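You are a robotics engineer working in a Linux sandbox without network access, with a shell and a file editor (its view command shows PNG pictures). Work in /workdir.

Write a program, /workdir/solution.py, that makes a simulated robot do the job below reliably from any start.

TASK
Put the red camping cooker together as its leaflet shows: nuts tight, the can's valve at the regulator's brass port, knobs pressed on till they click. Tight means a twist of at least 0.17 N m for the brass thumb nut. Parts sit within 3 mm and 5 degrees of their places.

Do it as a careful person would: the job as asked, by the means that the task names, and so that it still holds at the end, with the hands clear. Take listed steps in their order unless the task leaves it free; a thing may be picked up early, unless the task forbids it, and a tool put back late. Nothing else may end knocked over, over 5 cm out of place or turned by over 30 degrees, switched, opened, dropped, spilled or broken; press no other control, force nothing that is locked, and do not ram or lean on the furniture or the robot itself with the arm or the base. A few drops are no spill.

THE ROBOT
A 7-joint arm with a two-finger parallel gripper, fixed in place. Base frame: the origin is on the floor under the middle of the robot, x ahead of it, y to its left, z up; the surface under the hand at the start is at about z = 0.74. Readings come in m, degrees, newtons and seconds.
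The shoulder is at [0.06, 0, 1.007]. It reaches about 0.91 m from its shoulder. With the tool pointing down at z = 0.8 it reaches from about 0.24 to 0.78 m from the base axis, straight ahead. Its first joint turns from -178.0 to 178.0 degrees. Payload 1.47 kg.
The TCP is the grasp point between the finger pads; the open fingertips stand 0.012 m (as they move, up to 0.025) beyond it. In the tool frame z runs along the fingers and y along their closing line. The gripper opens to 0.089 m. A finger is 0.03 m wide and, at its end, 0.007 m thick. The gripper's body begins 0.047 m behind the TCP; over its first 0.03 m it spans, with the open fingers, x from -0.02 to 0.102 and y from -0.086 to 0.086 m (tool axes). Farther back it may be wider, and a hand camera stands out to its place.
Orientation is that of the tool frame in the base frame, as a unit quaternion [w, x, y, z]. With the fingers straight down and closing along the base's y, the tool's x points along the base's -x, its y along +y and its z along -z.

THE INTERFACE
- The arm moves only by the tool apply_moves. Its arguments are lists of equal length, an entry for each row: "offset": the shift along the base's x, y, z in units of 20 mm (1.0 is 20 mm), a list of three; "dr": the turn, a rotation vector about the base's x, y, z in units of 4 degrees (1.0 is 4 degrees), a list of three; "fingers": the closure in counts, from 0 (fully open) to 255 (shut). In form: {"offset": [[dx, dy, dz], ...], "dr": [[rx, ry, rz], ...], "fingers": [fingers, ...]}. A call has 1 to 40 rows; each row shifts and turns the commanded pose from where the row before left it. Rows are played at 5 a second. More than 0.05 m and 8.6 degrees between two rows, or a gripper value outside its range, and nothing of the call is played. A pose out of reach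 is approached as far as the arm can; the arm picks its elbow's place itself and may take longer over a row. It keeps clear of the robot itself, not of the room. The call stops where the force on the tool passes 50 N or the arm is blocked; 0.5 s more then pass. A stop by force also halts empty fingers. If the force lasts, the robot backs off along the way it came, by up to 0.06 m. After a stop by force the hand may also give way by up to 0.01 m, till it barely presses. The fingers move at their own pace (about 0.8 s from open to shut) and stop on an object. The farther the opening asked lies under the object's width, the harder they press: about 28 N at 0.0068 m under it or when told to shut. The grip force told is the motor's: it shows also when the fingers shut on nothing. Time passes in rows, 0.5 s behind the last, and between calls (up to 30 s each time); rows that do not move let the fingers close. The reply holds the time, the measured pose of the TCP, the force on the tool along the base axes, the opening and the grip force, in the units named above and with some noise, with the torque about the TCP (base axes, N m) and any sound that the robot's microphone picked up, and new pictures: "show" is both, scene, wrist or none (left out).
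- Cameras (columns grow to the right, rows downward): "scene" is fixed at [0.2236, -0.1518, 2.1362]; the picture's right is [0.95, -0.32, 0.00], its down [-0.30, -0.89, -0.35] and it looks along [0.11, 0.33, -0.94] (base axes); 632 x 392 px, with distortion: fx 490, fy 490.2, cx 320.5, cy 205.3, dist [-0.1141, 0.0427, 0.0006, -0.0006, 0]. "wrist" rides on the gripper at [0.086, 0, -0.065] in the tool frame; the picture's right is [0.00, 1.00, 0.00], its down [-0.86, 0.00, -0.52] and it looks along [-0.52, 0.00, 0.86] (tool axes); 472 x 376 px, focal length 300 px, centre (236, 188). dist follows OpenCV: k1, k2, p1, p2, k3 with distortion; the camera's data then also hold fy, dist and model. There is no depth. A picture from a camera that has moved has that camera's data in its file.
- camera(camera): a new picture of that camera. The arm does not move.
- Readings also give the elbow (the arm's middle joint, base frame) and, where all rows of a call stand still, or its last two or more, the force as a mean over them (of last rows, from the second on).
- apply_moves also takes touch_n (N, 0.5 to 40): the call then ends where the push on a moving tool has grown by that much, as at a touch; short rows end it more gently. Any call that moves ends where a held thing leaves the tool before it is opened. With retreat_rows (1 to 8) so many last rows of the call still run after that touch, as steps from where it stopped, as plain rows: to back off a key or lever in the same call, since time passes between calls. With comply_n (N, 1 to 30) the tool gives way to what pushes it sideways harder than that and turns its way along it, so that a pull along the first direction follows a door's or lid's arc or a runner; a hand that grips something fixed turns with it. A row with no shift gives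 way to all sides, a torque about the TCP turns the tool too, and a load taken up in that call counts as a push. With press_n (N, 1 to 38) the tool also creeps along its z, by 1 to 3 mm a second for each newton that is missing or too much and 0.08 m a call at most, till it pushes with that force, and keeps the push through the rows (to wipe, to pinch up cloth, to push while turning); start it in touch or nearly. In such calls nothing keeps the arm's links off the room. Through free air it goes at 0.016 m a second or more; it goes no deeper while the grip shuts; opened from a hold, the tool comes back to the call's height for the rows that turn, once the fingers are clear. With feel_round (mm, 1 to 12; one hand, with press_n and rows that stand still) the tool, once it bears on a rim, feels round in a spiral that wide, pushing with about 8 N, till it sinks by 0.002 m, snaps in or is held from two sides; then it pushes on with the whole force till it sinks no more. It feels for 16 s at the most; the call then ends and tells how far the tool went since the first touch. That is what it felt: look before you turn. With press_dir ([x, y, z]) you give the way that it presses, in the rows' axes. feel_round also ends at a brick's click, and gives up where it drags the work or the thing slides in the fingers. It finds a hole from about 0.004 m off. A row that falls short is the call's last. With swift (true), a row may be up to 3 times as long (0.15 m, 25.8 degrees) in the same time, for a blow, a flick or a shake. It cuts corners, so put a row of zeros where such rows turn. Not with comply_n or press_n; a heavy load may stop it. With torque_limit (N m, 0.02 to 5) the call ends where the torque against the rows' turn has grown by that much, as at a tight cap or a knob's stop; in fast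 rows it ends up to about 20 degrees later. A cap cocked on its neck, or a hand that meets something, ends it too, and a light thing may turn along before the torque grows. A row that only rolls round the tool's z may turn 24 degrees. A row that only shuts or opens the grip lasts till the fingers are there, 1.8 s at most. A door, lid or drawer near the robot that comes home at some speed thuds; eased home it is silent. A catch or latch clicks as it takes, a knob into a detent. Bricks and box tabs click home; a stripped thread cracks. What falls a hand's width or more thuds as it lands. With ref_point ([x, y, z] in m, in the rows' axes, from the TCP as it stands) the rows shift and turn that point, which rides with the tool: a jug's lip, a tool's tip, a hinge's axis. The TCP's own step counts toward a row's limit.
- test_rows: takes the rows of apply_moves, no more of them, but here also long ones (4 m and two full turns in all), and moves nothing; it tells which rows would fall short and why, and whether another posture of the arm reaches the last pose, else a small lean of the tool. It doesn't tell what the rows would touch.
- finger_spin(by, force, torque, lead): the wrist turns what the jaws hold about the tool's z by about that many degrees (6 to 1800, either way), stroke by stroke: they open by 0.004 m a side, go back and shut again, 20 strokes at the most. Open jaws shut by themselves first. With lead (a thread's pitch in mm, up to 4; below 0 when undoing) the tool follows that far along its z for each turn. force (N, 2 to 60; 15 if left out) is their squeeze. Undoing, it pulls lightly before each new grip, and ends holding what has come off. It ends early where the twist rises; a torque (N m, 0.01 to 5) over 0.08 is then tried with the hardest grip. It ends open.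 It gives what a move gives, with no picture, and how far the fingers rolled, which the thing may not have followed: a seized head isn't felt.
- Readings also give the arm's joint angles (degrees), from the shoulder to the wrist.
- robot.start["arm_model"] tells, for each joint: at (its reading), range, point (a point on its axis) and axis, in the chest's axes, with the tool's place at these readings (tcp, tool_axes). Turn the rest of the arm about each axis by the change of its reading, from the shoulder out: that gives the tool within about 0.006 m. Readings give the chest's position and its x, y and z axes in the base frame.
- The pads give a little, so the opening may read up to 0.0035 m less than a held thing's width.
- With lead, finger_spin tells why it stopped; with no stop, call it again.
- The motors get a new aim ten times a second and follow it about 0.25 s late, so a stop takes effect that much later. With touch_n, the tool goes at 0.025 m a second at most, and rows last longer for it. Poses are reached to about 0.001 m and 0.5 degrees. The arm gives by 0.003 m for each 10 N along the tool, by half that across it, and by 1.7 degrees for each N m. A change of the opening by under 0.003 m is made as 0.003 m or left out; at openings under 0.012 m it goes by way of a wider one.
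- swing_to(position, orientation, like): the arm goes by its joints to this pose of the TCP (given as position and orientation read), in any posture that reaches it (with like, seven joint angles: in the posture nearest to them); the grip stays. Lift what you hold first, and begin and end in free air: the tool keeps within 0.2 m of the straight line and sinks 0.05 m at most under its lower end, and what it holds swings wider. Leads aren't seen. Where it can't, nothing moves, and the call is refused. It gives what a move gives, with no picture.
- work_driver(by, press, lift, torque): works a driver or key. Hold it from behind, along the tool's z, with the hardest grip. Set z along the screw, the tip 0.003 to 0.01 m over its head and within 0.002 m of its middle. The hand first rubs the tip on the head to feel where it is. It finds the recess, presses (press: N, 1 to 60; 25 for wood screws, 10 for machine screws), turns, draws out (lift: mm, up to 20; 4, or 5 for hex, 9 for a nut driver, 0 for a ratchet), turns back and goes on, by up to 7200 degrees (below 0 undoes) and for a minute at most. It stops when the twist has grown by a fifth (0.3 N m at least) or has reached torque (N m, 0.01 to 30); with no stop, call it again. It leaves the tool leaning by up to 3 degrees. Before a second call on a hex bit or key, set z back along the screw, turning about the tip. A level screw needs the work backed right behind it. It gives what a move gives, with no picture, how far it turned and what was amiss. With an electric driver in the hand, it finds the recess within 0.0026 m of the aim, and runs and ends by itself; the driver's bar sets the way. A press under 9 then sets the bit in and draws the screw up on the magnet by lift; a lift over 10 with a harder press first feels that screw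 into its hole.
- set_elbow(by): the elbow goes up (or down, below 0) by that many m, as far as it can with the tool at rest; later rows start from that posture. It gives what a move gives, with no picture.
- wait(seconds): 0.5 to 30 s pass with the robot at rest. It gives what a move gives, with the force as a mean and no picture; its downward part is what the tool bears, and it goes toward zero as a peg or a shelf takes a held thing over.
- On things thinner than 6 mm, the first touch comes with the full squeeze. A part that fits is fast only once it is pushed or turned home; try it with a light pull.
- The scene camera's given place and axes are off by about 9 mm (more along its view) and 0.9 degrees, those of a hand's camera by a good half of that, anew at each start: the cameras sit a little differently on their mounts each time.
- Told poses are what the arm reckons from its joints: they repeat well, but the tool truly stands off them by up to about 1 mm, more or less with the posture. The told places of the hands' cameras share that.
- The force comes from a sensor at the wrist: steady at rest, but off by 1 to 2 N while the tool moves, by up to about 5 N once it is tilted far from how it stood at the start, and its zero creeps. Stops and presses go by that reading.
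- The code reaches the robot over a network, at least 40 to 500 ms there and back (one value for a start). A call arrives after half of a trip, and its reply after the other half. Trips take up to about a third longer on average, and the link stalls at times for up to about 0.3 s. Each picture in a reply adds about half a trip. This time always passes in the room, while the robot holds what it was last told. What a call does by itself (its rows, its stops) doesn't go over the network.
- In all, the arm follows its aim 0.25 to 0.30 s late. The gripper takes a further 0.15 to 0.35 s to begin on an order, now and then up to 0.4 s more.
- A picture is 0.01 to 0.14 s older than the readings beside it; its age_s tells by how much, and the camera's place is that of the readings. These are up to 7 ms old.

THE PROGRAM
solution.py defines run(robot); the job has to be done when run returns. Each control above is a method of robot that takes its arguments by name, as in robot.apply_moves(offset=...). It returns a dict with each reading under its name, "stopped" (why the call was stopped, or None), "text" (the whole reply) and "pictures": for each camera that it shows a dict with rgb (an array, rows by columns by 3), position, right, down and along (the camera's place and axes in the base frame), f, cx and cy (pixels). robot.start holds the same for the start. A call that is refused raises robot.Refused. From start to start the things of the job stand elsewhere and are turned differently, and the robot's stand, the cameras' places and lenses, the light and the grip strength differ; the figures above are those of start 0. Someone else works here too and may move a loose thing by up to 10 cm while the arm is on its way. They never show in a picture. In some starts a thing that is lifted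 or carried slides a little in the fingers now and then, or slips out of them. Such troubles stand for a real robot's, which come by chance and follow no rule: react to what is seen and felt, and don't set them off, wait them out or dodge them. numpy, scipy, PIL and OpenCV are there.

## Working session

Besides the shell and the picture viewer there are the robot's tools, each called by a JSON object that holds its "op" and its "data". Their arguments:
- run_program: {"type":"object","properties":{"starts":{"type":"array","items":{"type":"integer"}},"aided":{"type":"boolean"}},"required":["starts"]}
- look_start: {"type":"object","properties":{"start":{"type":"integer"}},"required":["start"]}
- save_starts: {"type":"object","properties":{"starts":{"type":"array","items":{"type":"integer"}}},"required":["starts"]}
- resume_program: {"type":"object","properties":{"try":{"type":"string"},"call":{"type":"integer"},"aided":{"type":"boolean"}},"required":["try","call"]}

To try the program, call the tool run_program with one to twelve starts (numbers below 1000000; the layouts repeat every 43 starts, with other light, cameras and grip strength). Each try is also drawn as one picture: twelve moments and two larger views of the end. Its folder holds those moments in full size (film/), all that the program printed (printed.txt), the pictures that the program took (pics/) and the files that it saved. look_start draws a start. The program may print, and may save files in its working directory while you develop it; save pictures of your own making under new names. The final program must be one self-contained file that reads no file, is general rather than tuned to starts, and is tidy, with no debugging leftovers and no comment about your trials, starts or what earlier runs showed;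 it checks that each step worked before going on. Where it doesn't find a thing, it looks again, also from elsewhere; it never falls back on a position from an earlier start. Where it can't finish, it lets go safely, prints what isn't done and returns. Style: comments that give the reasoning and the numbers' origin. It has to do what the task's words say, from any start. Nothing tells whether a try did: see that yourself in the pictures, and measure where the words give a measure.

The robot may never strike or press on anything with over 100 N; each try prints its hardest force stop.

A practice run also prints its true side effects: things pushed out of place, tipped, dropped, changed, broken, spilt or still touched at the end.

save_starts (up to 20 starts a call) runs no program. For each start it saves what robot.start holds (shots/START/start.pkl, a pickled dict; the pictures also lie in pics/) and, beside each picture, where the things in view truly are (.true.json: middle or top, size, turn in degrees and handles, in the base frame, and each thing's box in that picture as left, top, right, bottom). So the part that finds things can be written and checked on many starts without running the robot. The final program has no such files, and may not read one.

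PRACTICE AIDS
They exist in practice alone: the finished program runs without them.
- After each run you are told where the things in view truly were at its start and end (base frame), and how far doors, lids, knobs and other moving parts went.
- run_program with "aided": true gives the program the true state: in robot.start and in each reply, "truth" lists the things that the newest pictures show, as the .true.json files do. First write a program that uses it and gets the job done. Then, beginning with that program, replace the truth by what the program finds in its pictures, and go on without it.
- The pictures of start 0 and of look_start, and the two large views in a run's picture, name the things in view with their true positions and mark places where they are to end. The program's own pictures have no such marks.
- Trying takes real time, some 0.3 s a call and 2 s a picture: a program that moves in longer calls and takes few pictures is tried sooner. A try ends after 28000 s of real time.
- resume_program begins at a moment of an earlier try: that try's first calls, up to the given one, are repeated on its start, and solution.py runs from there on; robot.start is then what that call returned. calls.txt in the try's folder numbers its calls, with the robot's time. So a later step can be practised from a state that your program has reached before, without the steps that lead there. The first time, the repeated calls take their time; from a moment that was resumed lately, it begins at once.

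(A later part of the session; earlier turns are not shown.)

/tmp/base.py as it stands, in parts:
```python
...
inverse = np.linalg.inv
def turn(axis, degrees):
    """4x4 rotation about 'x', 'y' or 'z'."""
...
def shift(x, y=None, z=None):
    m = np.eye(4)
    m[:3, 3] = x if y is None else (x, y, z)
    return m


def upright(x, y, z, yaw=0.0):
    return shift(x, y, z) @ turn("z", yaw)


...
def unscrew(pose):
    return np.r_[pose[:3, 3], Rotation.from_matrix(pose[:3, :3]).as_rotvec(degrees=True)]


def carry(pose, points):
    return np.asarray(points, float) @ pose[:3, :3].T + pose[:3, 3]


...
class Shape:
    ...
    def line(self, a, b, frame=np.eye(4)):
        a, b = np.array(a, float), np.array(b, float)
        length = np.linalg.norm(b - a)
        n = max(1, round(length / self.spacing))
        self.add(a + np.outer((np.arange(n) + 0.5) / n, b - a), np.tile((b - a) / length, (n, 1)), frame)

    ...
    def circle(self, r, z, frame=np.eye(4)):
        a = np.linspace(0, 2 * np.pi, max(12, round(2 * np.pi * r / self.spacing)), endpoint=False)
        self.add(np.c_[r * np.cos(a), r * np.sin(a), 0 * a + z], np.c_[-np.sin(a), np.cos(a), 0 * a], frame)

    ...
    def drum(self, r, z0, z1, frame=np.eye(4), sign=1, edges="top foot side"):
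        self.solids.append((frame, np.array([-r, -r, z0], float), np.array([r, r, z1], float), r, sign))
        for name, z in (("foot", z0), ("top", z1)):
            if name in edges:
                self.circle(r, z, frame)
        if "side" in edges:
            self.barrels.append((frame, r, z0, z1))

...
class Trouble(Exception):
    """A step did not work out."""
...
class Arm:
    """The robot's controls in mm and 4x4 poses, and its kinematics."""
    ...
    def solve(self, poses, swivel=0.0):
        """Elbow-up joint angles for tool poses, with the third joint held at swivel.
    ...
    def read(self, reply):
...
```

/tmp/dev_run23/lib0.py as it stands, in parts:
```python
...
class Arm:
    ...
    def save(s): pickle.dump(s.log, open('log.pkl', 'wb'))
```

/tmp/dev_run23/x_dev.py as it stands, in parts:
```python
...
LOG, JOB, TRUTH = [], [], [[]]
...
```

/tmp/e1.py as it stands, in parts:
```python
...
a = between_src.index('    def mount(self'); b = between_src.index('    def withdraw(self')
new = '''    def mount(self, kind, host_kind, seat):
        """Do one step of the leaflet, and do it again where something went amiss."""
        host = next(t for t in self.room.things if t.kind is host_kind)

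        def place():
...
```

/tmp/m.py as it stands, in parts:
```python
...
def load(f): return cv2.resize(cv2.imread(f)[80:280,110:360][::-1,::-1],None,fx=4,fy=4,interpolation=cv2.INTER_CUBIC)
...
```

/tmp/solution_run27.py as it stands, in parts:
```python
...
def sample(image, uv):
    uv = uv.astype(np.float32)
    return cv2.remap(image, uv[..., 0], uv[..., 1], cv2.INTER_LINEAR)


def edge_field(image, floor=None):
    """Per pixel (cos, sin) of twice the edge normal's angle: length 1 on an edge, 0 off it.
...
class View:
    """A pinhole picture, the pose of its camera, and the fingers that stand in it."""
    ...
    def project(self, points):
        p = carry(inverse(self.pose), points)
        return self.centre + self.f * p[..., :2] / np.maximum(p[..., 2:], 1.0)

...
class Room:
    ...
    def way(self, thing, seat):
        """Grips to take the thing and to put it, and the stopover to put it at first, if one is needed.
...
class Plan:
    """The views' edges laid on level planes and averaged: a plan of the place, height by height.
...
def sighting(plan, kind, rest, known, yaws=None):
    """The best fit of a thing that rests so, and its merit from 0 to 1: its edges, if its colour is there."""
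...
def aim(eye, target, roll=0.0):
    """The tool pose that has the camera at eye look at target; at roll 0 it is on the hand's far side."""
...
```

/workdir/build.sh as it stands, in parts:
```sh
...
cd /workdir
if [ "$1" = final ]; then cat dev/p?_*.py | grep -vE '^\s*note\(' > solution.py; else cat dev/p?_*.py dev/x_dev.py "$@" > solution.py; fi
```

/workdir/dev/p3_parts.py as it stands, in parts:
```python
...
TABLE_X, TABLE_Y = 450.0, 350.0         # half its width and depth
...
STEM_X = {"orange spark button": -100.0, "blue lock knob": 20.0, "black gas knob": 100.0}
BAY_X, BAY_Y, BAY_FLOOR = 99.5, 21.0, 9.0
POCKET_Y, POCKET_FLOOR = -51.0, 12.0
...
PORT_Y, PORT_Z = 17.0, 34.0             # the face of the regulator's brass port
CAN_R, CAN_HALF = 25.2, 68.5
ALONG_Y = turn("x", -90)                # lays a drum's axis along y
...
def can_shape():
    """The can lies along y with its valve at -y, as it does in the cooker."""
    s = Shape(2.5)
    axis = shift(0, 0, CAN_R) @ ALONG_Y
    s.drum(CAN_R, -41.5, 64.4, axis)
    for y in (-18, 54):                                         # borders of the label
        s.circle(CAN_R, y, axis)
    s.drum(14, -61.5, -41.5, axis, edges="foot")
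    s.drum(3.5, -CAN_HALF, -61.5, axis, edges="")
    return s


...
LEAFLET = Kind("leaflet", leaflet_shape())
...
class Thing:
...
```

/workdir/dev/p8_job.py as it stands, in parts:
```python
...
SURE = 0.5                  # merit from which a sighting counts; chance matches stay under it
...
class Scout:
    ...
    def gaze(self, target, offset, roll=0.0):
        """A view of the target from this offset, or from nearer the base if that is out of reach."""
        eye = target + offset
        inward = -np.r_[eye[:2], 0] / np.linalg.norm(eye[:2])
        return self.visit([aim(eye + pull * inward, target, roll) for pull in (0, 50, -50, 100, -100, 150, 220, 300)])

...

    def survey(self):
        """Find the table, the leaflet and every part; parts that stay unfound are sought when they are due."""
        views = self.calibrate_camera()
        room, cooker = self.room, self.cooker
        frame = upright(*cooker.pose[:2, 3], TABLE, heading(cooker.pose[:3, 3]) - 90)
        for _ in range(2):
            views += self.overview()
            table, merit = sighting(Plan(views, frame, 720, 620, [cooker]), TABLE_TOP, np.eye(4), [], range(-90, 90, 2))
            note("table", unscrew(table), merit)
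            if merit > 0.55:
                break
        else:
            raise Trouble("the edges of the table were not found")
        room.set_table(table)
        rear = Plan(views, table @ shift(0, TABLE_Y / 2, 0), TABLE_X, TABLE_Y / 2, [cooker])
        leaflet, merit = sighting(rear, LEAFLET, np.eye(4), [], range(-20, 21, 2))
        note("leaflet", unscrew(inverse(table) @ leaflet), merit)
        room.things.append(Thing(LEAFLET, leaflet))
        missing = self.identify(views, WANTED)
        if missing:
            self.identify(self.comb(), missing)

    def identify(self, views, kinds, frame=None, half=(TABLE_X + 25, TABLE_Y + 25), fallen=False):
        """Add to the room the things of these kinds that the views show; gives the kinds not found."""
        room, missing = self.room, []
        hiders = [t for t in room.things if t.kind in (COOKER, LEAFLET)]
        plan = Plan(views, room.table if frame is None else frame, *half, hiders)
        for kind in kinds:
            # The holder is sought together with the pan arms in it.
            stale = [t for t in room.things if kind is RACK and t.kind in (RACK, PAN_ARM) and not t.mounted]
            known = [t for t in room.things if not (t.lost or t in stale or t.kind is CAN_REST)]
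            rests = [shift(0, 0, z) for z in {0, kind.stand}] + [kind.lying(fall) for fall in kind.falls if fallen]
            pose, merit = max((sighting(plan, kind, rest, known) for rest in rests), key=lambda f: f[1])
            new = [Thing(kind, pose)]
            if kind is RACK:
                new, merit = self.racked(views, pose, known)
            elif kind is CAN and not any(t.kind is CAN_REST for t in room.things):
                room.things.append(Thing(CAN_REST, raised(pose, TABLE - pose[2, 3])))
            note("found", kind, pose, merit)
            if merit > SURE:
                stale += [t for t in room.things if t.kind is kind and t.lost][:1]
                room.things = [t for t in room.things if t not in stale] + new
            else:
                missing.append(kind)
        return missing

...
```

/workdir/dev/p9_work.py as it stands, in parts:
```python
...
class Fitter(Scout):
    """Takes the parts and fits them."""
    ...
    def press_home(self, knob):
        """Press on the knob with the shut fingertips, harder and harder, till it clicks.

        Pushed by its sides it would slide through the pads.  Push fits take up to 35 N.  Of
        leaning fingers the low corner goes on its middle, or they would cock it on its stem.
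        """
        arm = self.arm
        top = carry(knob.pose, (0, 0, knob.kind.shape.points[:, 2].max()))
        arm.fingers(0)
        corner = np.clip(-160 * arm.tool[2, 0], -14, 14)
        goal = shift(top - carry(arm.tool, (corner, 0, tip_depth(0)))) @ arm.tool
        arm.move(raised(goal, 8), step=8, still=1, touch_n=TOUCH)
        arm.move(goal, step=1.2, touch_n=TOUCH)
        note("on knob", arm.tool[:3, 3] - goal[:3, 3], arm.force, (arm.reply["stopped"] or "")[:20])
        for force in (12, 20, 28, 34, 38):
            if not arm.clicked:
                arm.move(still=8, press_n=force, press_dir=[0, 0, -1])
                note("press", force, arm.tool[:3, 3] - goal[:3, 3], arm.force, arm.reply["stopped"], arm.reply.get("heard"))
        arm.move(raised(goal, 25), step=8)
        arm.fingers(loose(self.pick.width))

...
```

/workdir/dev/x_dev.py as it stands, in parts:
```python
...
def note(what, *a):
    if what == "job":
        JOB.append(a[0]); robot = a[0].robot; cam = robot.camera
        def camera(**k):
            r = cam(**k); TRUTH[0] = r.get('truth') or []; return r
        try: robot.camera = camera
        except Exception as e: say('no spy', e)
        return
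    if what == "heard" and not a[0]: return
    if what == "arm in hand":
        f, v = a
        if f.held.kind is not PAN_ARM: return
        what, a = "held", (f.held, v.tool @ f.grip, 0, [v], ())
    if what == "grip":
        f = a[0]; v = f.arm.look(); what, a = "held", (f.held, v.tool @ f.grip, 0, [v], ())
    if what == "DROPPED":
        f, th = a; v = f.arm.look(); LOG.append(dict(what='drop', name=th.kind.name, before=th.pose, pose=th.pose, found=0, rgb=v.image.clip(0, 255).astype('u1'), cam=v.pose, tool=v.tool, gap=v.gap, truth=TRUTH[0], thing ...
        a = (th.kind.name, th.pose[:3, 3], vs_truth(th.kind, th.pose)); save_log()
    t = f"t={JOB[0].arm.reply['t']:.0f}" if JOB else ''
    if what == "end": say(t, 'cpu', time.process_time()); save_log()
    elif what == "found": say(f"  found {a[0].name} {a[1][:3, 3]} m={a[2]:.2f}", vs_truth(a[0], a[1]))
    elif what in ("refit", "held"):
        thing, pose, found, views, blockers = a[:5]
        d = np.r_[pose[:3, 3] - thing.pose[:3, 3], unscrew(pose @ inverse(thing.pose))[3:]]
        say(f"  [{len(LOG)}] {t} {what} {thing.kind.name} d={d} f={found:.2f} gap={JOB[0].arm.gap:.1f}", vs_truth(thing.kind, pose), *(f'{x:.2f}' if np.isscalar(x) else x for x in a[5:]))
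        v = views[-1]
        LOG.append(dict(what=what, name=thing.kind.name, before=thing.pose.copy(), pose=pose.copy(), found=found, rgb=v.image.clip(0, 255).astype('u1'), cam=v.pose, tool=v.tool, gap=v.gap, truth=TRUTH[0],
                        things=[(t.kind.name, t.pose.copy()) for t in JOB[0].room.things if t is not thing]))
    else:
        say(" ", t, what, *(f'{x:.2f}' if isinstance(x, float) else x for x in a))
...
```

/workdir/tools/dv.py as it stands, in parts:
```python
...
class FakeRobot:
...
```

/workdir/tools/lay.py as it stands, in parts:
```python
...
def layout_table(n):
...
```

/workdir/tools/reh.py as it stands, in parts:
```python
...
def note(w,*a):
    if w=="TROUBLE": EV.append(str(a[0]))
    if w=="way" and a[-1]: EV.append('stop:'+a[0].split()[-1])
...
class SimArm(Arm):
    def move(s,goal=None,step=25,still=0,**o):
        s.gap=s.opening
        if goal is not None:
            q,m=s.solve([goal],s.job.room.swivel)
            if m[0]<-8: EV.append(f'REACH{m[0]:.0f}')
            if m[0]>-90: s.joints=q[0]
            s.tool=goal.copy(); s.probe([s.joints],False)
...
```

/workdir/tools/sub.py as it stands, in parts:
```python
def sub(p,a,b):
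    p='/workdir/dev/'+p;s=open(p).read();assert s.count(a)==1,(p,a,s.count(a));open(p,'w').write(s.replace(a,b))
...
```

```bash
cd /workdir && cat > /tmp/e6.py <<'EOF'
exec(open('tools/sub.py').read())
sub('p3_parts.py','BAY_X, BAY_Y, BAY_FLOOR = 99.5, 21.0, 9.0','BAY_X, BAY_Y, BAY_FLOOR = 99.5, 20.5, 9.0')
sub('p3_parts.py','CAN_R, CAN_HALF = 25.2, 68.5','CAN_R, CAN_HALF = 25.35, 68.5')
sub('p3_parts.py','''    s.drum(CAN_R, -41.5, 64.4, axis)
    for y in (-18, 54):                                         # borders of the label
        s.circle(CAN_R, y, axis)
    s.drum(14, -61.5, -41.5, axis, edges="foot")
    s.drum(3.5, -CAN_HALF, -61.5, axis, edges="")''','''    s.drum(CAN_R, -42.5, 63.4, axis)
    for y in (-19, 53):                                         # borders of the label
        s.circle(CAN_R, y, axis)
    s.drum(14, -62.5, -42.5, axis, edges="foot")
    s.drum(3.5, -CAN_HALF, -62.5, axis, edges="")''')
sub('p9_work.py','''        for force in (12, 20, 28, 34, 38):
            if not arm.clicked:
                arm.move(still=8, press_n=force, press_dir=[0, 0, -1])
''','''        for force in (*range(8, 39, 3), 38, 38):
            if not arm.clicked:
                # The arm bends outward as it presses, by some 0.5 mm for each newton that it then drags sideways.
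                arm.move(shift(0.4 * arm.force * (1, 1, 0)) @ arm.tool, still=5, press_n=force, press_dir=[0, 0, -1])
''')
sub('p8_job.py','''        rear = Plan(views, table @ shift(0, TABLE_Y / 2, 0), TABLE_X, TABLE_Y / 2, [cooker])
        leaflet, merit = sighting(rear, LEAFLET, np.eye(4), [], range(-20, 21, 2))
        note("leaflet", unscrew(inverse(table) @ leaflet), merit)
        room.things.append(Thing(LEAFLET, leaflet))
''','''        self.find_leaflet()
''')
sub('p8_job.py','''    def survey(self):''','''    def find_leaflet(self):
        """It stands behind the cooker, in the arm's way.  Being pale, it is only told by its whole outline."""
        table, views = self.room.table, []
        for places in ((-110, 70), (-20, -200, 160)):
            for x in places:
                target = carry(table, (x / 2, 210, 110))
                views += self.gaze(target, carry(table, (x, -130, 450)) - target, 180)
            plan = Plan(views, table @ shift(0, TABLE_Y / 2, 0), TABLE_X, TABLE_Y / 2, [self.cooker])
            pose, merit = sighting(plan, LEAFLET, np.eye(4), [self.cooker], range(-20, 21, 2))
            note("leaflet", unscrew(inverse(table) @ pose), merit)
            note("views", views)
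            if merit > SURE:
                self.room.things.append(Thing(LEAFLET, pose))
                return
        raise Trouble("the leaflet was not found")

    def survey(self):''')
sub('p8_job.py','''                stale += [t for t in room.things if t.kind is kind and t.lost][:1]
''','''                for old in [t for t in room.things if t.kind is kind and t.lost][:1]:
                    stale.append(old)
                    new[0].tried = old.tried
''')
sub('x_dev.py','''    if what == "heard" and not a[0]: return
''','''    if what == "heard" and not a[0]: return
    if what == "views":
        pickle.dump(dict(views=[(v.image.clip(0, 255).astype('u1'), v.pose, v.tool, v.gap, v.f) for v in a[0]], table=JOB[0].room.table, cooker=JOB[0].cooker.pose, truth=TRUTH[0]), open('views.pkl', 'wb')); return
''')
EOF
python3 /tmp/e6.py && cat > dev/x_a6.py <<'EOF'
def run(robot):
    f = Fitter(robot); note("job", f)
    f.identify = lambda *a, **k: []
    f.survey()
EOF
./build.sh dev/x_a6.py
```

```text
(no output)
```

{"op": "run_program", "data": {"starts": [11,27,66,71,64,72], "aided": true}}

```text
start 11: the program crashed; ended at 59 s after 47 calls; force stops 0; side effects: none; picture: runs/032_start11/film.png
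truly, at the start (base frame, m): red camping cooker middle [0.46, 0.365, 0.784], turned -45.0 degrees; burner body middle [0.316, 0.496, 0.767], turned 143.0 degrees; brass flame ring middle [0.252, 0.298, 0.749], turned -132.0 degrees; black burner top middle [0.31, 0.231, 0.748], turned -21.0 degrees; steel drip plate middle [0.159, 0.439, 0.748], turned -52.0 degrees; wind guard ring middle [0.281, 0.617, 0.754], turned -98.0 degrees; black pan arm middle [0.451, 0.04, 0.774], turned -43.0 degrees; black pan arm middle [0.48, 0.07, 0.774], turned -43.0 degrees; black pan arm middle [0.508, 0.101, 0.774], turned -43.0 degrees; black pan arm middle [0.537, 0.132, 0.774], turned -43.0 degrees; gas regulator middle [0.522, -0.007, 0.767], turned -91.0 degrees; slim butane can middle [0.768, 0.122, 0.771], turned -33.0 degrees; red bay cover middle [0.688, 0.284, 0.753], turned -48.0 degrees; brass thumb nut middle [0.399, 0.211, 0.751], turned 26.0 degrees; brass thumb nut middle [0.412, 0.142, 0.751], turned 128.0 degrees; black gas knob middle [0.626, 0.131, 0.75], turned -10.0 degrees
truly, at the end (base frame, m): red camping cooker middle [0.46, 0.365, 0.784], turned -45.0 degrees; burner body middle [0.316, 0.496, 0.767], turned 143.0 degrees; brass flame ring middle [0.252, 0.298, 0.749], turned -132.0 degrees; black burner top middle [0.31, 0.231, 0.748], turned -21.0 degrees; steel drip plate middle [0.159, 0.439, 0.748], turned -52.0 degrees; wind guard ring middle [0.281, 0.617, 0.754], turned -98.0 degrees; black pan arm middle [0.451, 0.04, 0.774], turned -43.0 degrees; black pan arm middle [0.48, 0.07, 0.774], turned -43.0 degrees; black pan arm middle [0.508, 0.101, 0.774], turned -43.0 degrees; black pan arm middle [0.537, 0.132, 0.774], turned -43.0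 degrees; gas regulator middle [0.522, -0.007, 0.767], turned -91.0 degrees; slim butane can middle [0.768, 0.122, 0.771], turned -33.0 degrees; red bay cover middle [0.688, 0.284, 0.753], turned -48.0 degrees; brass thumb nut middle [0.399, 0.211, 0.751], turned 26.0 degrees; brass thumb nut middle [0.412, 0.142, 0.751], turned 128.0 degrees; black gas knob middle [0.626, 0.131, 0.75], turned -10.0 degrees
Traceback (most recent call last):
  File "solution.py", line 1889, in run
    f.survey()
    ~~~~~~~~^^
  File "solution.py", line 1421, in survey
    self.find_leaflet()
    ~~~~~~~~~~~~~~~~~^^
  File "solution.py", line 1399, in find_leaflet
    pose, merit = sighting(plan, LEAFLET, np.eye(4), [self.cooker], range(-20, 21, 2))
                  ~~~~~~~~^^^^^^^^^^^^^^^^^^^^^^^^^^^^^^^^^^^^^^^^^^^^^^^^^^^^^^^^^^^^
  File "solution.py", line 1237, in sighting
    poses, cell = plan.candidates(kind, rest, 5, yaws, known)
                  ~~~~~~~~~~~~~~~^^^^^^^^^^^^^^^^^^^^^^^^^^^^
  File "solution.py", line 1193, in candidates
    fields = {z: np.pad(cv2.resize(self.level(z)[:height * coarser, :width * coarser], (width, height),
                                   ~~~~~~~~~~~~~^^^^^^^^^^^^^^^^^^^^^^^^^^^^^^^^^^^^^
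IndexError: invalid index to scalar variable.

start 27: the program crashed; ended at 56 s after 47 calls; force stops 0; side effects: none; picture: runs/032_start27/film.png
truly, at the start (base frame, m): red camping cooker middle [0.542, -0.072, 0.784], turned -90.0 degrees; burner body middle [0.588, 0.156, 0.767], turned -52.0 degrees; brass flame ring middle [0.35, 0.073, 0.749], turned 87.0 degrees; black burner top middle [0.356, -0.018, 0.748], turned 25.0 degrees; steel drip plate middle [0.391, 0.239, 0.748], turned -91.0 degrees; wind guard ring middle [0.644, 0.3, 0.754], turned -59.0 degrees; black pan arm middle [0.276, -0.288, 0.774], turned -89.0 degrees; black pan arm middle [0.318, -0.287, 0.774], turned -89.0 degrees; black pan arm middle [0.36, -0.286, 0.774], turned -89.0 degrees; black pan arm middle [0.402, -0.285, 0.774], turned -89.0 degrees; gas regulator middle [0.293, -0.431, 0.767], turned -1.0 degrees; slim butane can middle [0.561, -0.428, 0.771], turned -85.0 degrees; red bay cover middle [0.632, -0.313, 0.753], turned -87.0 degrees; brass thumb nut middle [0.393, -0.105, 0.751], turned 112.0 degrees; black gas knob middle [0.467, -0.265, 0.75], turned -23.0 degrees; orange spark button middle [0.552, -0.497, 0.748], turned 90.0 degrees
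truly, at the end (base frame, m): red camping cooker middle [0.542, -0.072, 0.784], turned -90.0 degrees; burner body middle [0.588, 0.156, 0.767], turned -52.0 degrees; brass flame ring middle [0.35, 0.073, 0.749], turned 87.0 degrees; black burner top middle [0.356, -0.018, 0.748], turned 25.0 degrees; steel drip plate middle [0.391, 0.239, 0.748], turned -91.0 degrees; black pan arm middle [0.276, -0.288, 0.774], turned -89.0 degrees; black pan arm middle [0.318, -0.287, 0.774], turned -89.0 degrees; black pan arm middle [0.36, -0.286, 0.774], turned -89.0 degrees; black pan arm middle [0.402, -0.285, 0.774], turned -89.0 degrees; gas regulator middle [0.293, -0.431, 0.767], turned -1.0 degrees; slim butane can middle [0.561, -0.428, 0.771], turned -85.0 degrees; red bay cover middle [0.632, -0.313, 0.753], turned -87.0 degrees; brass thumb nut middle [0.393, -0.105, 0.751], turned 112.0 degrees; brass thumb nut middle [0.293, -0.087, 0.751], turned 176.0 degrees; black gas knob middle [0.467, -0.265, 0.75], turned -23.0 degrees; orange spark button middle [0.552, -0.497, 0.748], turned 90.0 degrees
Traceback (most recent call last):
  File "solution.py", line 1889, in run
    f.survey()
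    ~~~~~~~~^^
  File "solution.py", line 1421, in survey
    self.find_leaflet()
    ~~~~~~~~~~~~~~~~~^^
  File "solution.py", line 1399, in find_leaflet
    pose, merit = sighting(plan, LEAFLET, np.eye(4), [self.cooker], range(-20, 21, 2))
                  ~~~~~~~~^^^^^^^^^^^^^^^^^^^^^^^^^^^^^^^^^^^^^^^^^^^^^^^^^^^^^^^^^^^^
  File "solution.py", line 1237, in sighting
    poses, cell = plan.candidates(kind, rest, 5, yaws, known)
                  ~~~~~~~~~~~~~~~^^^^^^^^^^^^^^^^^^^^^^^^^^^^
  File "solution.py", line 1193, in candidates
    fields = {z: np.pad(cv2.resize(self.level(z)[:height * coarser, :width * coarser], (width, height),
                                   ~~~~~~~~~~~~~^^^^^^^^^^^^^^^^^^^^^^^^^^^^^^^^^^^^^
IndexError: invalid index to scalar variable.

start 66: the program crashed; ended at 71 s after 48 calls; force stops 0; side effects: none; picture: runs/032_start66/film.png
truly, at the start (base frame, m): red camping cooker middle [0.544, -0.065, 0.784], turned -90.0 degrees; burner body middle [0.523, 0.145, 0.767], turned -157.0 degrees; brass flame ring middle [0.371, 0.052, 0.749], turned -125.0 degrees; black burner top middle [0.337, -0.047, 0.748], turned 121.0 degrees; steel drip plate middle [0.371, 0.256, 0.748], turned 91.0 degrees; wind guard ring middle [0.627, 0.275, 0.754], turned 114.0 degrees; black pan arm middle [0.313, -0.272, 0.774], turned -92.0 degrees; black pan arm middle [0.355, -0.274, 0.774], turned -92.0 degrees; black pan arm middle [0.397, -0.276, 0.774], turned -92.0 degrees; black pan arm middle [0.439, -0.277, 0.774], turned -92.0 degrees; gas regulator middle [0.32, -0.375, 0.767], turned 81.0 degrees; slim butane can middle [0.532, -0.463, 0.771], turned -81.0 degrees; red bay cover middle [0.614, -0.335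, 0.753], turned -93.0 degrees; brass thumb nut middle [0.335, -0.151, 0.751], turned -63.0 degrees; brass thumb nut middle [0.389, -0.154, 0.751], turned -146.0 degrees; black gas knob middle [0.417, -0.382, 0.75], turned -109.0 degrees
truly, at the end (base frame, m): red camping cooker middle [0.544, -0.065, 0.784], turned -90.0 degrees; burner body middle [0.523, 0.145, 0.767], turned -157.0 degrees; brass flame ring middle [0.371, 0.052, 0.749], turned -125.0 degrees; black burner top middle [0.337, -0.047, 0.748], turned 121.0 degrees; steel drip plate middle [0.371, 0.256, 0.748], turned 91.0 degrees; wind guard ring middle [0.627, 0.275, 0.754], turned 114.0 degrees; black pan arm middle [0.313, -0.272, 0.774], turned -92.0 degrees; black pan arm middle [0.355, -0.274, 0.774], turned -92.0 degrees; black pan arm middle [0.397, -0.276, 0.774], turned -92.0 degrees; black pan arm middle [0.439, -0.277, 0.774], turned -92.0 degrees; gas regulator middle [0.32, -0.375, 0.767], turned 81.0 degrees; slim butane can middle [0.532, -0.463, 0.771], turned -81.0 degrees; red bay cover middle [0.614, -0.335, 0.753], turned -93.0 degrees; brass thumb nut middle [0.335, -0.151, 0.751], turned -63.0 degrees; brass thumb nut middle [0.389, -0.154, 0.751], turned -146.0 degrees; black gas knob middle [0.417, -0.382, 0.75], turned -109.0 degrees
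Traceback (most recent call last):
  File "solution.py", line 1889, in run
    f.survey()
    ~~~~~~~~^^
  File "solution.py", line 1421, in survey
    self.find_leaflet()
    ~~~~~~~~~~~~~~~~~^^
  File "solution.py", line 1399, in find_leaflet
    pose, merit = sighting(plan, LEAFLET, np.eye(4), [self.cooker], range(-20, 21, 2))
                  ~~~~~~~~^^^^^^^^^^^^^^^^^^^^^^^^^^^^^^^^^^^^^^^^^^^^^^^^^^^^^^^^^^^^
  File "solution.py", line 1237, in sighting
    poses, cell = plan.candidates(kind, rest, 5, yaws, known)
                  ~~~~~~~~~~~~~~~^^^^^^^^^^^^^^^^^^^^^^^^^^^^
  File "solution.py", line 1193, in candidates
    fields = {z: np.pad(cv2.resize(self.level(z)[:height * coarser, :width * coarser], (width, height),
                                   ~~~~~~~~~~~~~^^^^^^^^^^^^^^^^^^^^^^^^^^^^^^^^^^^^^
IndexError: invalid index to scalar variable.

start 71: the program crashed; ended at 74 s after 48 calls; force stops 0; side effects: none; picture: runs/032_start71/film.png
truly, at the start (base frame, m): red camping cooker middle [0.475, 0.382, 0.784], turned 135.0 degrees; burner body middle [0.234, 0.673, 0.767], turned 131.0 degrees; brass flame ring middle [0.274, 0.338, 0.749], turned -139.0 degrees; black burner top middle [0.333, 0.274, 0.748], turned 102.0 degrees; steel drip plate middle [0.152, 0.462, 0.748], turned 81.0 degrees; wind guard ring middle [0.357, 0.573, 0.754], turned 133.0 degrees; black pan arm middle [0.463, 0.064, 0.774], turned -45.0 degrees; black pan arm middle [0.492, 0.093, 0.774], turned -45.0 degrees; black pan arm middle [0.522, 0.123, 0.774], turned -45.0 degrees; black pan arm middle [0.552, 0.153, 0.774], turned -45.0 degrees; gas regulator middle [0.532, -0.046, 0.767], turned 46.0 degrees; slim butane can middle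 [0.707, 0.127, 0.771], turned -39.0 degrees; red bay cover middle [0.651, 0.258, 0.753], turned -41.0 degrees; brass thumb nut middle [0.432, 0.188, 0.751], turned -10.0 degrees; brass thumb nut middle [0.307, 0.164, 0.751], turned -39.0 degrees; black gas knob middle [0.581, 0.067, 0.75], turned -163.0 degrees
truly, at the end (base frame, m): red camping cooker middle [0.475, 0.382, 0.784], turned 135.0 degrees; burner body middle [0.234, 0.673, 0.767], turned 131.0 degrees; brass flame ring middle [0.274, 0.338, 0.749], turned -139.0 degrees; black burner top middle [0.333, 0.274, 0.748], turned 102.0 degrees; steel drip plate middle [0.152, 0.462, 0.748], turned 81.0 degrees; wind guard ring middle [0.357, 0.573, 0.754], turned 133.0 degrees; black pan arm middle [0.463, 0.064, 0.774], turned -45.0 degrees; black pan arm middle [0.492, 0.093, 0.774], turned -45.0 degrees; black pan arm middle [0.522, 0.123, 0.774], turned -45.0 degrees; black pan arm middle [0.552, 0.153, 0.774], turned -45.0 degrees; gas regulator middle [0.532, -0.046, 0.767], turned 46.0 degrees; slim butane can middle [0.707, 0.127, 0.771], turned -39.0 degrees; red bay cover middle [0.651, 0.258, 0.753], turned -41.0 degrees; brass thumb nut middle [0.432, 0.188, 0.751], turned -10.0 degrees; brass thumb nut middle [0.307, 0.164, 0.751], turned -39.0 degrees; black gas knob middle [0.581, 0.067, 0.75], turned -163.0 degrees
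Traceback (most recent call last):
  File "solution.py", line 1889, in run
    f.survey()
    ~~~~~~~~^^
  File "solution.py", line 1421, in survey
    self.find_leaflet()
    ~~~~~~~~~~~~~~~~~^^
  File "solution.py", line 1399, in find_leaflet
    pose, merit = sighting(plan, LEAFLET, np.eye(4), [self.cooker], range(-20, 21, 2))
                  ~~~~~~~~^^^^^^^^^^^^^^^^^^^^^^^^^^^^^^^^^^^^^^^^^^^^^^^^^^^^^^^^^^^^
  File "solution.py", line 1237, in sighting
    poses, cell = plan.candidates(kind, rest, 5, yaws, known)
                  ~~~~~~~~~~~~~~~^^^^^^^^^^^^^^^^^^^^^^^^^^^^
  File "solution.py", line 1193, in candidates
    fields = {z: np.pad(cv2.resize(self.level(z)[:height * coarser, :width * coarser], (width, height),
                                   ~~~~~~~~~~~~~^^^^^^^^^^^^^^^^^^^^^^^^^^^^^^^^^^^^^
IndexError: invalid index to scalar variable.

start 64: the program crashed; ended at 77 s after 57 calls; force stops 0; side effects: none; picture: runs/032_start64/film.png
truly, at the start (base frame, m): red camping cooker middle [0.413, 0.43, 0.784], turned -146.0 degrees; burner body middle [0.285, 0.668, 0.767], turned -21.0 degrees; brass flame ring middle [0.168, 0.359, 0.749], turned -41.0 degrees; black burner top middle [0.211, 0.273, 0.748], turned -13.0 degrees; steel drip plate middle [0.081, 0.52, 0.748], turned -55.0 degrees; wind guard ring middle [0.119, 0.723, 0.754], turned 128.0 degrees; black pan arm middle [0.392, 0.134, 0.774], turned -45.0 degrees; black pan arm middle [0.422, 0.164, 0.774], turned -45.0 degrees; black pan arm middle [0.451, 0.194, 0.774], turned -45.0 degrees; black pan arm middle [0.481, 0.223, 0.774], turned -45.0 degrees; gas regulator middle [0.459, 0.033, 0.767], turned 47.0 degrees; slim butane can middle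 [0.608, 0.174, 0.771], turned -40.0 degrees; red bay cover middle [0.612, 0.324, 0.753], turned -45.0 degrees; brass thumb nut middle [0.257, 0.21, 0.751], turned -22.0 degrees; brass thumb nut middle [0.296, 0.262, 0.751], turned 134.0 degrees; black gas knob middle [0.505, 0.092, 0.75], turned 44.0 degrees
truly, at the end (base frame, m): red camping cooker middle [0.413, 0.43, 0.784], turned -146.0 degrees; burner body middle [0.285, 0.668, 0.767], turned -21.0 degrees; brass flame ring middle [0.168, 0.359, 0.749], turned -41.0 degrees; black burner top middle [0.211, 0.273, 0.748], turned -13.0 degrees; steel drip plate middle [0.081, 0.52, 0.748], turned -55.0 degrees; wind guard ring middle [0.119, 0.723, 0.754], turned 128.0 degrees; black pan arm middle [0.392, 0.134, 0.774], turned -45.0 degrees; black pan arm middle [0.422, 0.164, 0.774], turned -45.0 degrees; black pan arm middle [0.451, 0.194, 0.774], turned -45.0 degrees; black pan arm middle [0.481, 0.223, 0.774], turned -45.0 degrees; gas regulator middle [0.459, 0.033, 0.767], turned 47.0 degrees; slim butane can middle [0.608, 0.174, 0.771], turned -40.0 degrees; red bay cover middle [0.612, 0.324, 0.753], turned -45.0 degrees; brass thumb nut middle [0.257, 0.21, 0.751], turned -22.0 degrees; brass thumb nut middle [0.296, 0.262, 0.751], turned 134.0 degrees; black gas knob middle [0.505, 0.092, 0.75], turned 44.0 degrees
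Traceback (most recent call last):
  File "solution.py", line 1889, in run
    f.survey()
    ~~~~~~~~^^
  File "solution.py", line 1421, in survey
    self.find_leaflet()
    ~~~~~~~~~~~~~~~~~^^
  File "solution.py", line 1405, in find_leaflet
    raise Trouble("the leaflet was not found")
<run_path>.Trouble: the leaflet was not found

start 72: the program ran to its end; ended at 84 s after 53 calls; force stops 0; side effects: none; picture: runs/032_start72/film.png
truly, at the start (base frame, m): red camping cooker middle [0.475, 0.423, 0.784], turned -45.0 degrees; burner body middle [0.361, 0.645, 0.767], turned -18.0 degrees; brass flame ring middle [0.225, 0.344, 0.749], turned -74.0 degrees; black burner top middle [0.326, 0.275, 0.748], turned -31.0 degrees; steel drip plate middle [0.138, 0.507, 0.748], turned -46.0 degrees; wind guard ring middle [0.262, 0.704, 0.754], turned 112.0 degrees; black pan arm middle [0.457, 0.103, 0.774], turned -40.0 degrees; black pan arm middle [0.484, 0.135, 0.774], turned -40.0 degrees; black pan arm middle [0.511, 0.167, 0.774], turned -40.0 degrees; black pan arm middle [0.538, 0.2, 0.774], turned -40.0 degrees; gas regulator middle [0.52, 0.04, 0.767], turned 9.0 degrees; slim butane can middle [0.709, 0.163, 0.771], turned -34.0 degrees; red bay cover middle [0.685, 0.32, 0.753], turned -54.0 degrees; brass thumb nut middle [0.419, 0.216, 0.751], turned -86.0 degrees; brass thumb nut middle [0.358, 0.183, 0.751], turned -19.0 degrees; black gas knob middle [0.617, 0.085, 0.75], turned 29.0 degrees
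truly, at the end (base frame, m): red camping cooker middle [0.475, 0.423, 0.784], turned -45.0 degrees; burner body middle [0.361, 0.645, 0.767], turned -18.0 degrees; black burner top middle [0.326, 0.275, 0.748], turned -31.0 degrees; steel drip plate middle [0.138, 0.507, 0.748], turned -46.0 degrees; wind guard ring middle [0.262, 0.704, 0.754], turned 112.0 degrees; black pan arm middle [0.457, 0.103, 0.774], turned -40.0 degrees; black pan arm middle [0.484, 0.135, 0.774], turned -40.0 degrees; black pan arm middle [0.511, 0.167, 0.774], turned -40.0 degrees; black pan arm middle [0.538, 0.2, 0.774], turned -40.0 degrees; gas regulator middle [0.52, 0.04, 0.767], turned 9.0 degrees; slim butane can middle [0.709, 0.163, 0.771], turned -34.0 degrees; red bay cover middle [0.685, 0.32, 0.753], turned -54.0 degrees; brass thumb nut middle [0.419, 0.216, 0.751], turned -86.0 degrees; brass thumb nut middle [0.358, 0.183, 0.751], turned -19.0 degrees; black gas knob middle [0.617, 0.085, 0.75], turned 29.0 degrees; orange spark button middle [0.833, 0.207, 0.748], turned 26.0 degrees
```

```bash
cd /workdir && grep -h " leaflet" runs/032_start{64,72}/notes.txt; cat > /tmp/a.py <<'EOF'
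exec(open('/workdir/tools/lay.py').read())
from PIL import Image
ims=[]
for s in (64,72):
    D=pickle.load(open(f'/workdir/runs/032_start{s}/views.pkl','rb'))
    ims+=[v[0] for v in D['views']][:2]
    print([ (carry(inverse(D['table']),1000*np.array(t['centre'])),t['yaw'],t['size']) for t in D['truth'] if 'leaf' in t['name']])
Image.fromarray(np.hstack(ims)).save('/workdir/v/a.png')
res={}
for n in range(43):
    tp=layout_table(n);arm=Arm(FakeRobot(n))
    for x in (-110,70):
      for ey,ez in ((-130,450),(-60,480),(0,520)):
        for roll in (0,90,-90,135,-135):
            tg=carry(tp,(x/2,210,110));g=aim(carry(tp,(x,ey,ez)),tg,roll)
            res.setdefault((ey,ez,roll,x),[]).append(arm.solve([g])[1][0])
for k,v in sorted(res.items()): print(k,(np.array(v)>3).sum(),end=' | ')
EOF
python3 /tmp/a.py
```

```text
  t=72 leaflet [-118.   137.6   -0.     0.     0.    -0.6] 0.46
  t=76 leaflet [-122.7  137.3   -0.    -0.     0.    -0.7] 0.46
  t=83 leaflet [-108.   114.3   -0.    -0.     0.    -2.7] 0.85
[]
[]
(-130, 450, -135, -110) 10 | (-130, 450, -135, 70) 43 | (-130, 450, -90, -110) 43 | (-130, 450, -90, 70) 43 | (-130, 450, 0, -110) 27 | (-130, 450, 0, 70) 37 | (-130, 450, 90, -110) 43 | (-130, 450, 90, 70) 43 | (-130, 450, 135, -110) 43 | (-130, 450, 135, 70) 17 | (-60, 480, -135, -110) 26 | (-60, 480, -135, 70) 26 | (-60, 480, -90, -110) 42 | (-60, 480, -90, 70) 43 | (-60, 480, 0, -110) 32 | (-60, 480, 0, 70) 39 | (-60, 480, 90, -110) 43 | (-60, 480, 90, 70) 43 | (-60, 480, 135, -110) 29 | (-60, 480, 135, 70) 29 | (0, 520, -135, -110) 0 | (0, 520, -135, 70) 0 | (0, 520, -90, -110) 28 | (0, 520, -90, 70) 30 | (0, 520, 0, -110) 43 | (0, 520, 0, 70) 43 | (0, 520, 90, -110) 36 | (0, 520, 90, 70) 31 | (0, 520, 135, -110) 0 | (0, 520, 135, 70) 0 | 
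```

View /workdir/v/a.png

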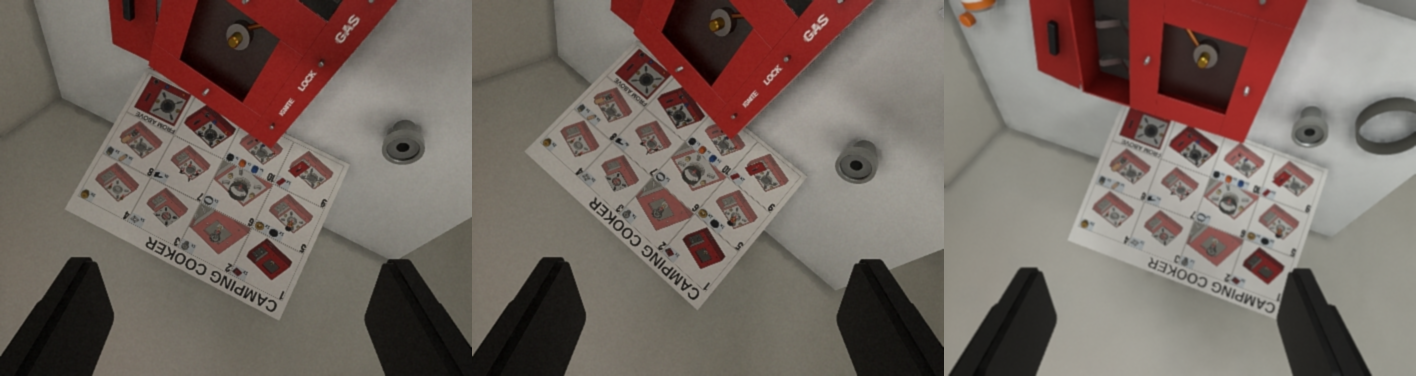

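```bash
cd /workdir && cat > /tmp/a.py <<'EOF'
exec(open('/workdir/tools/lay.py').read())
from PIL import Image
def lv(s,run=32):
    D=pickle.load(open(f'/workdir/runs/{run:03d}_start{s}/views.pkl','rb'));V=[]
    for im,pose,tool,gap,f in D['views']:
        v=View(dict(rgb=im,f=f,cx=236.,cy=188.),pose,tool,gap);v.image=im.astype('f');v.field,v.floor=edge_field(v.image);V.append(v)
    return D,V
out=[]
for s,P in ((72,upright(-108,114.3,0,-2.7)),(64,upright(-10,141,0,0))):
    D,V=lv(s);B=D['table']@P@shift(0,0,9)@turn('x',60)
    X,Y=np.meshgrid(np.arange(-240,240,.75),np.arange(320,-20,-.75));uv=V[0].project(carry(B,np.stack([X,Y,0*X],-1)))
    im=sample(V[0].image,uv);im=(im*200/np.percentile(im,90)).clip(0,255).astype('u1')
    for x in range(-200,201,50): cv2.line(im,(int((x+240)/.75),0),(int((x+240)/.75),12),(0,0,255),1)
    for y in range(0,301,50): cv2.line(im,(0,int((320-y)/.75)),(12,int((320-y)/.75)),(0,0,255),1)
    out.append(im)
Image.fromarray(np.hstack(out)).save('/workdir/v/a.png')
EOF
python3 /tmp/a.py
```

```text
(no output)
```

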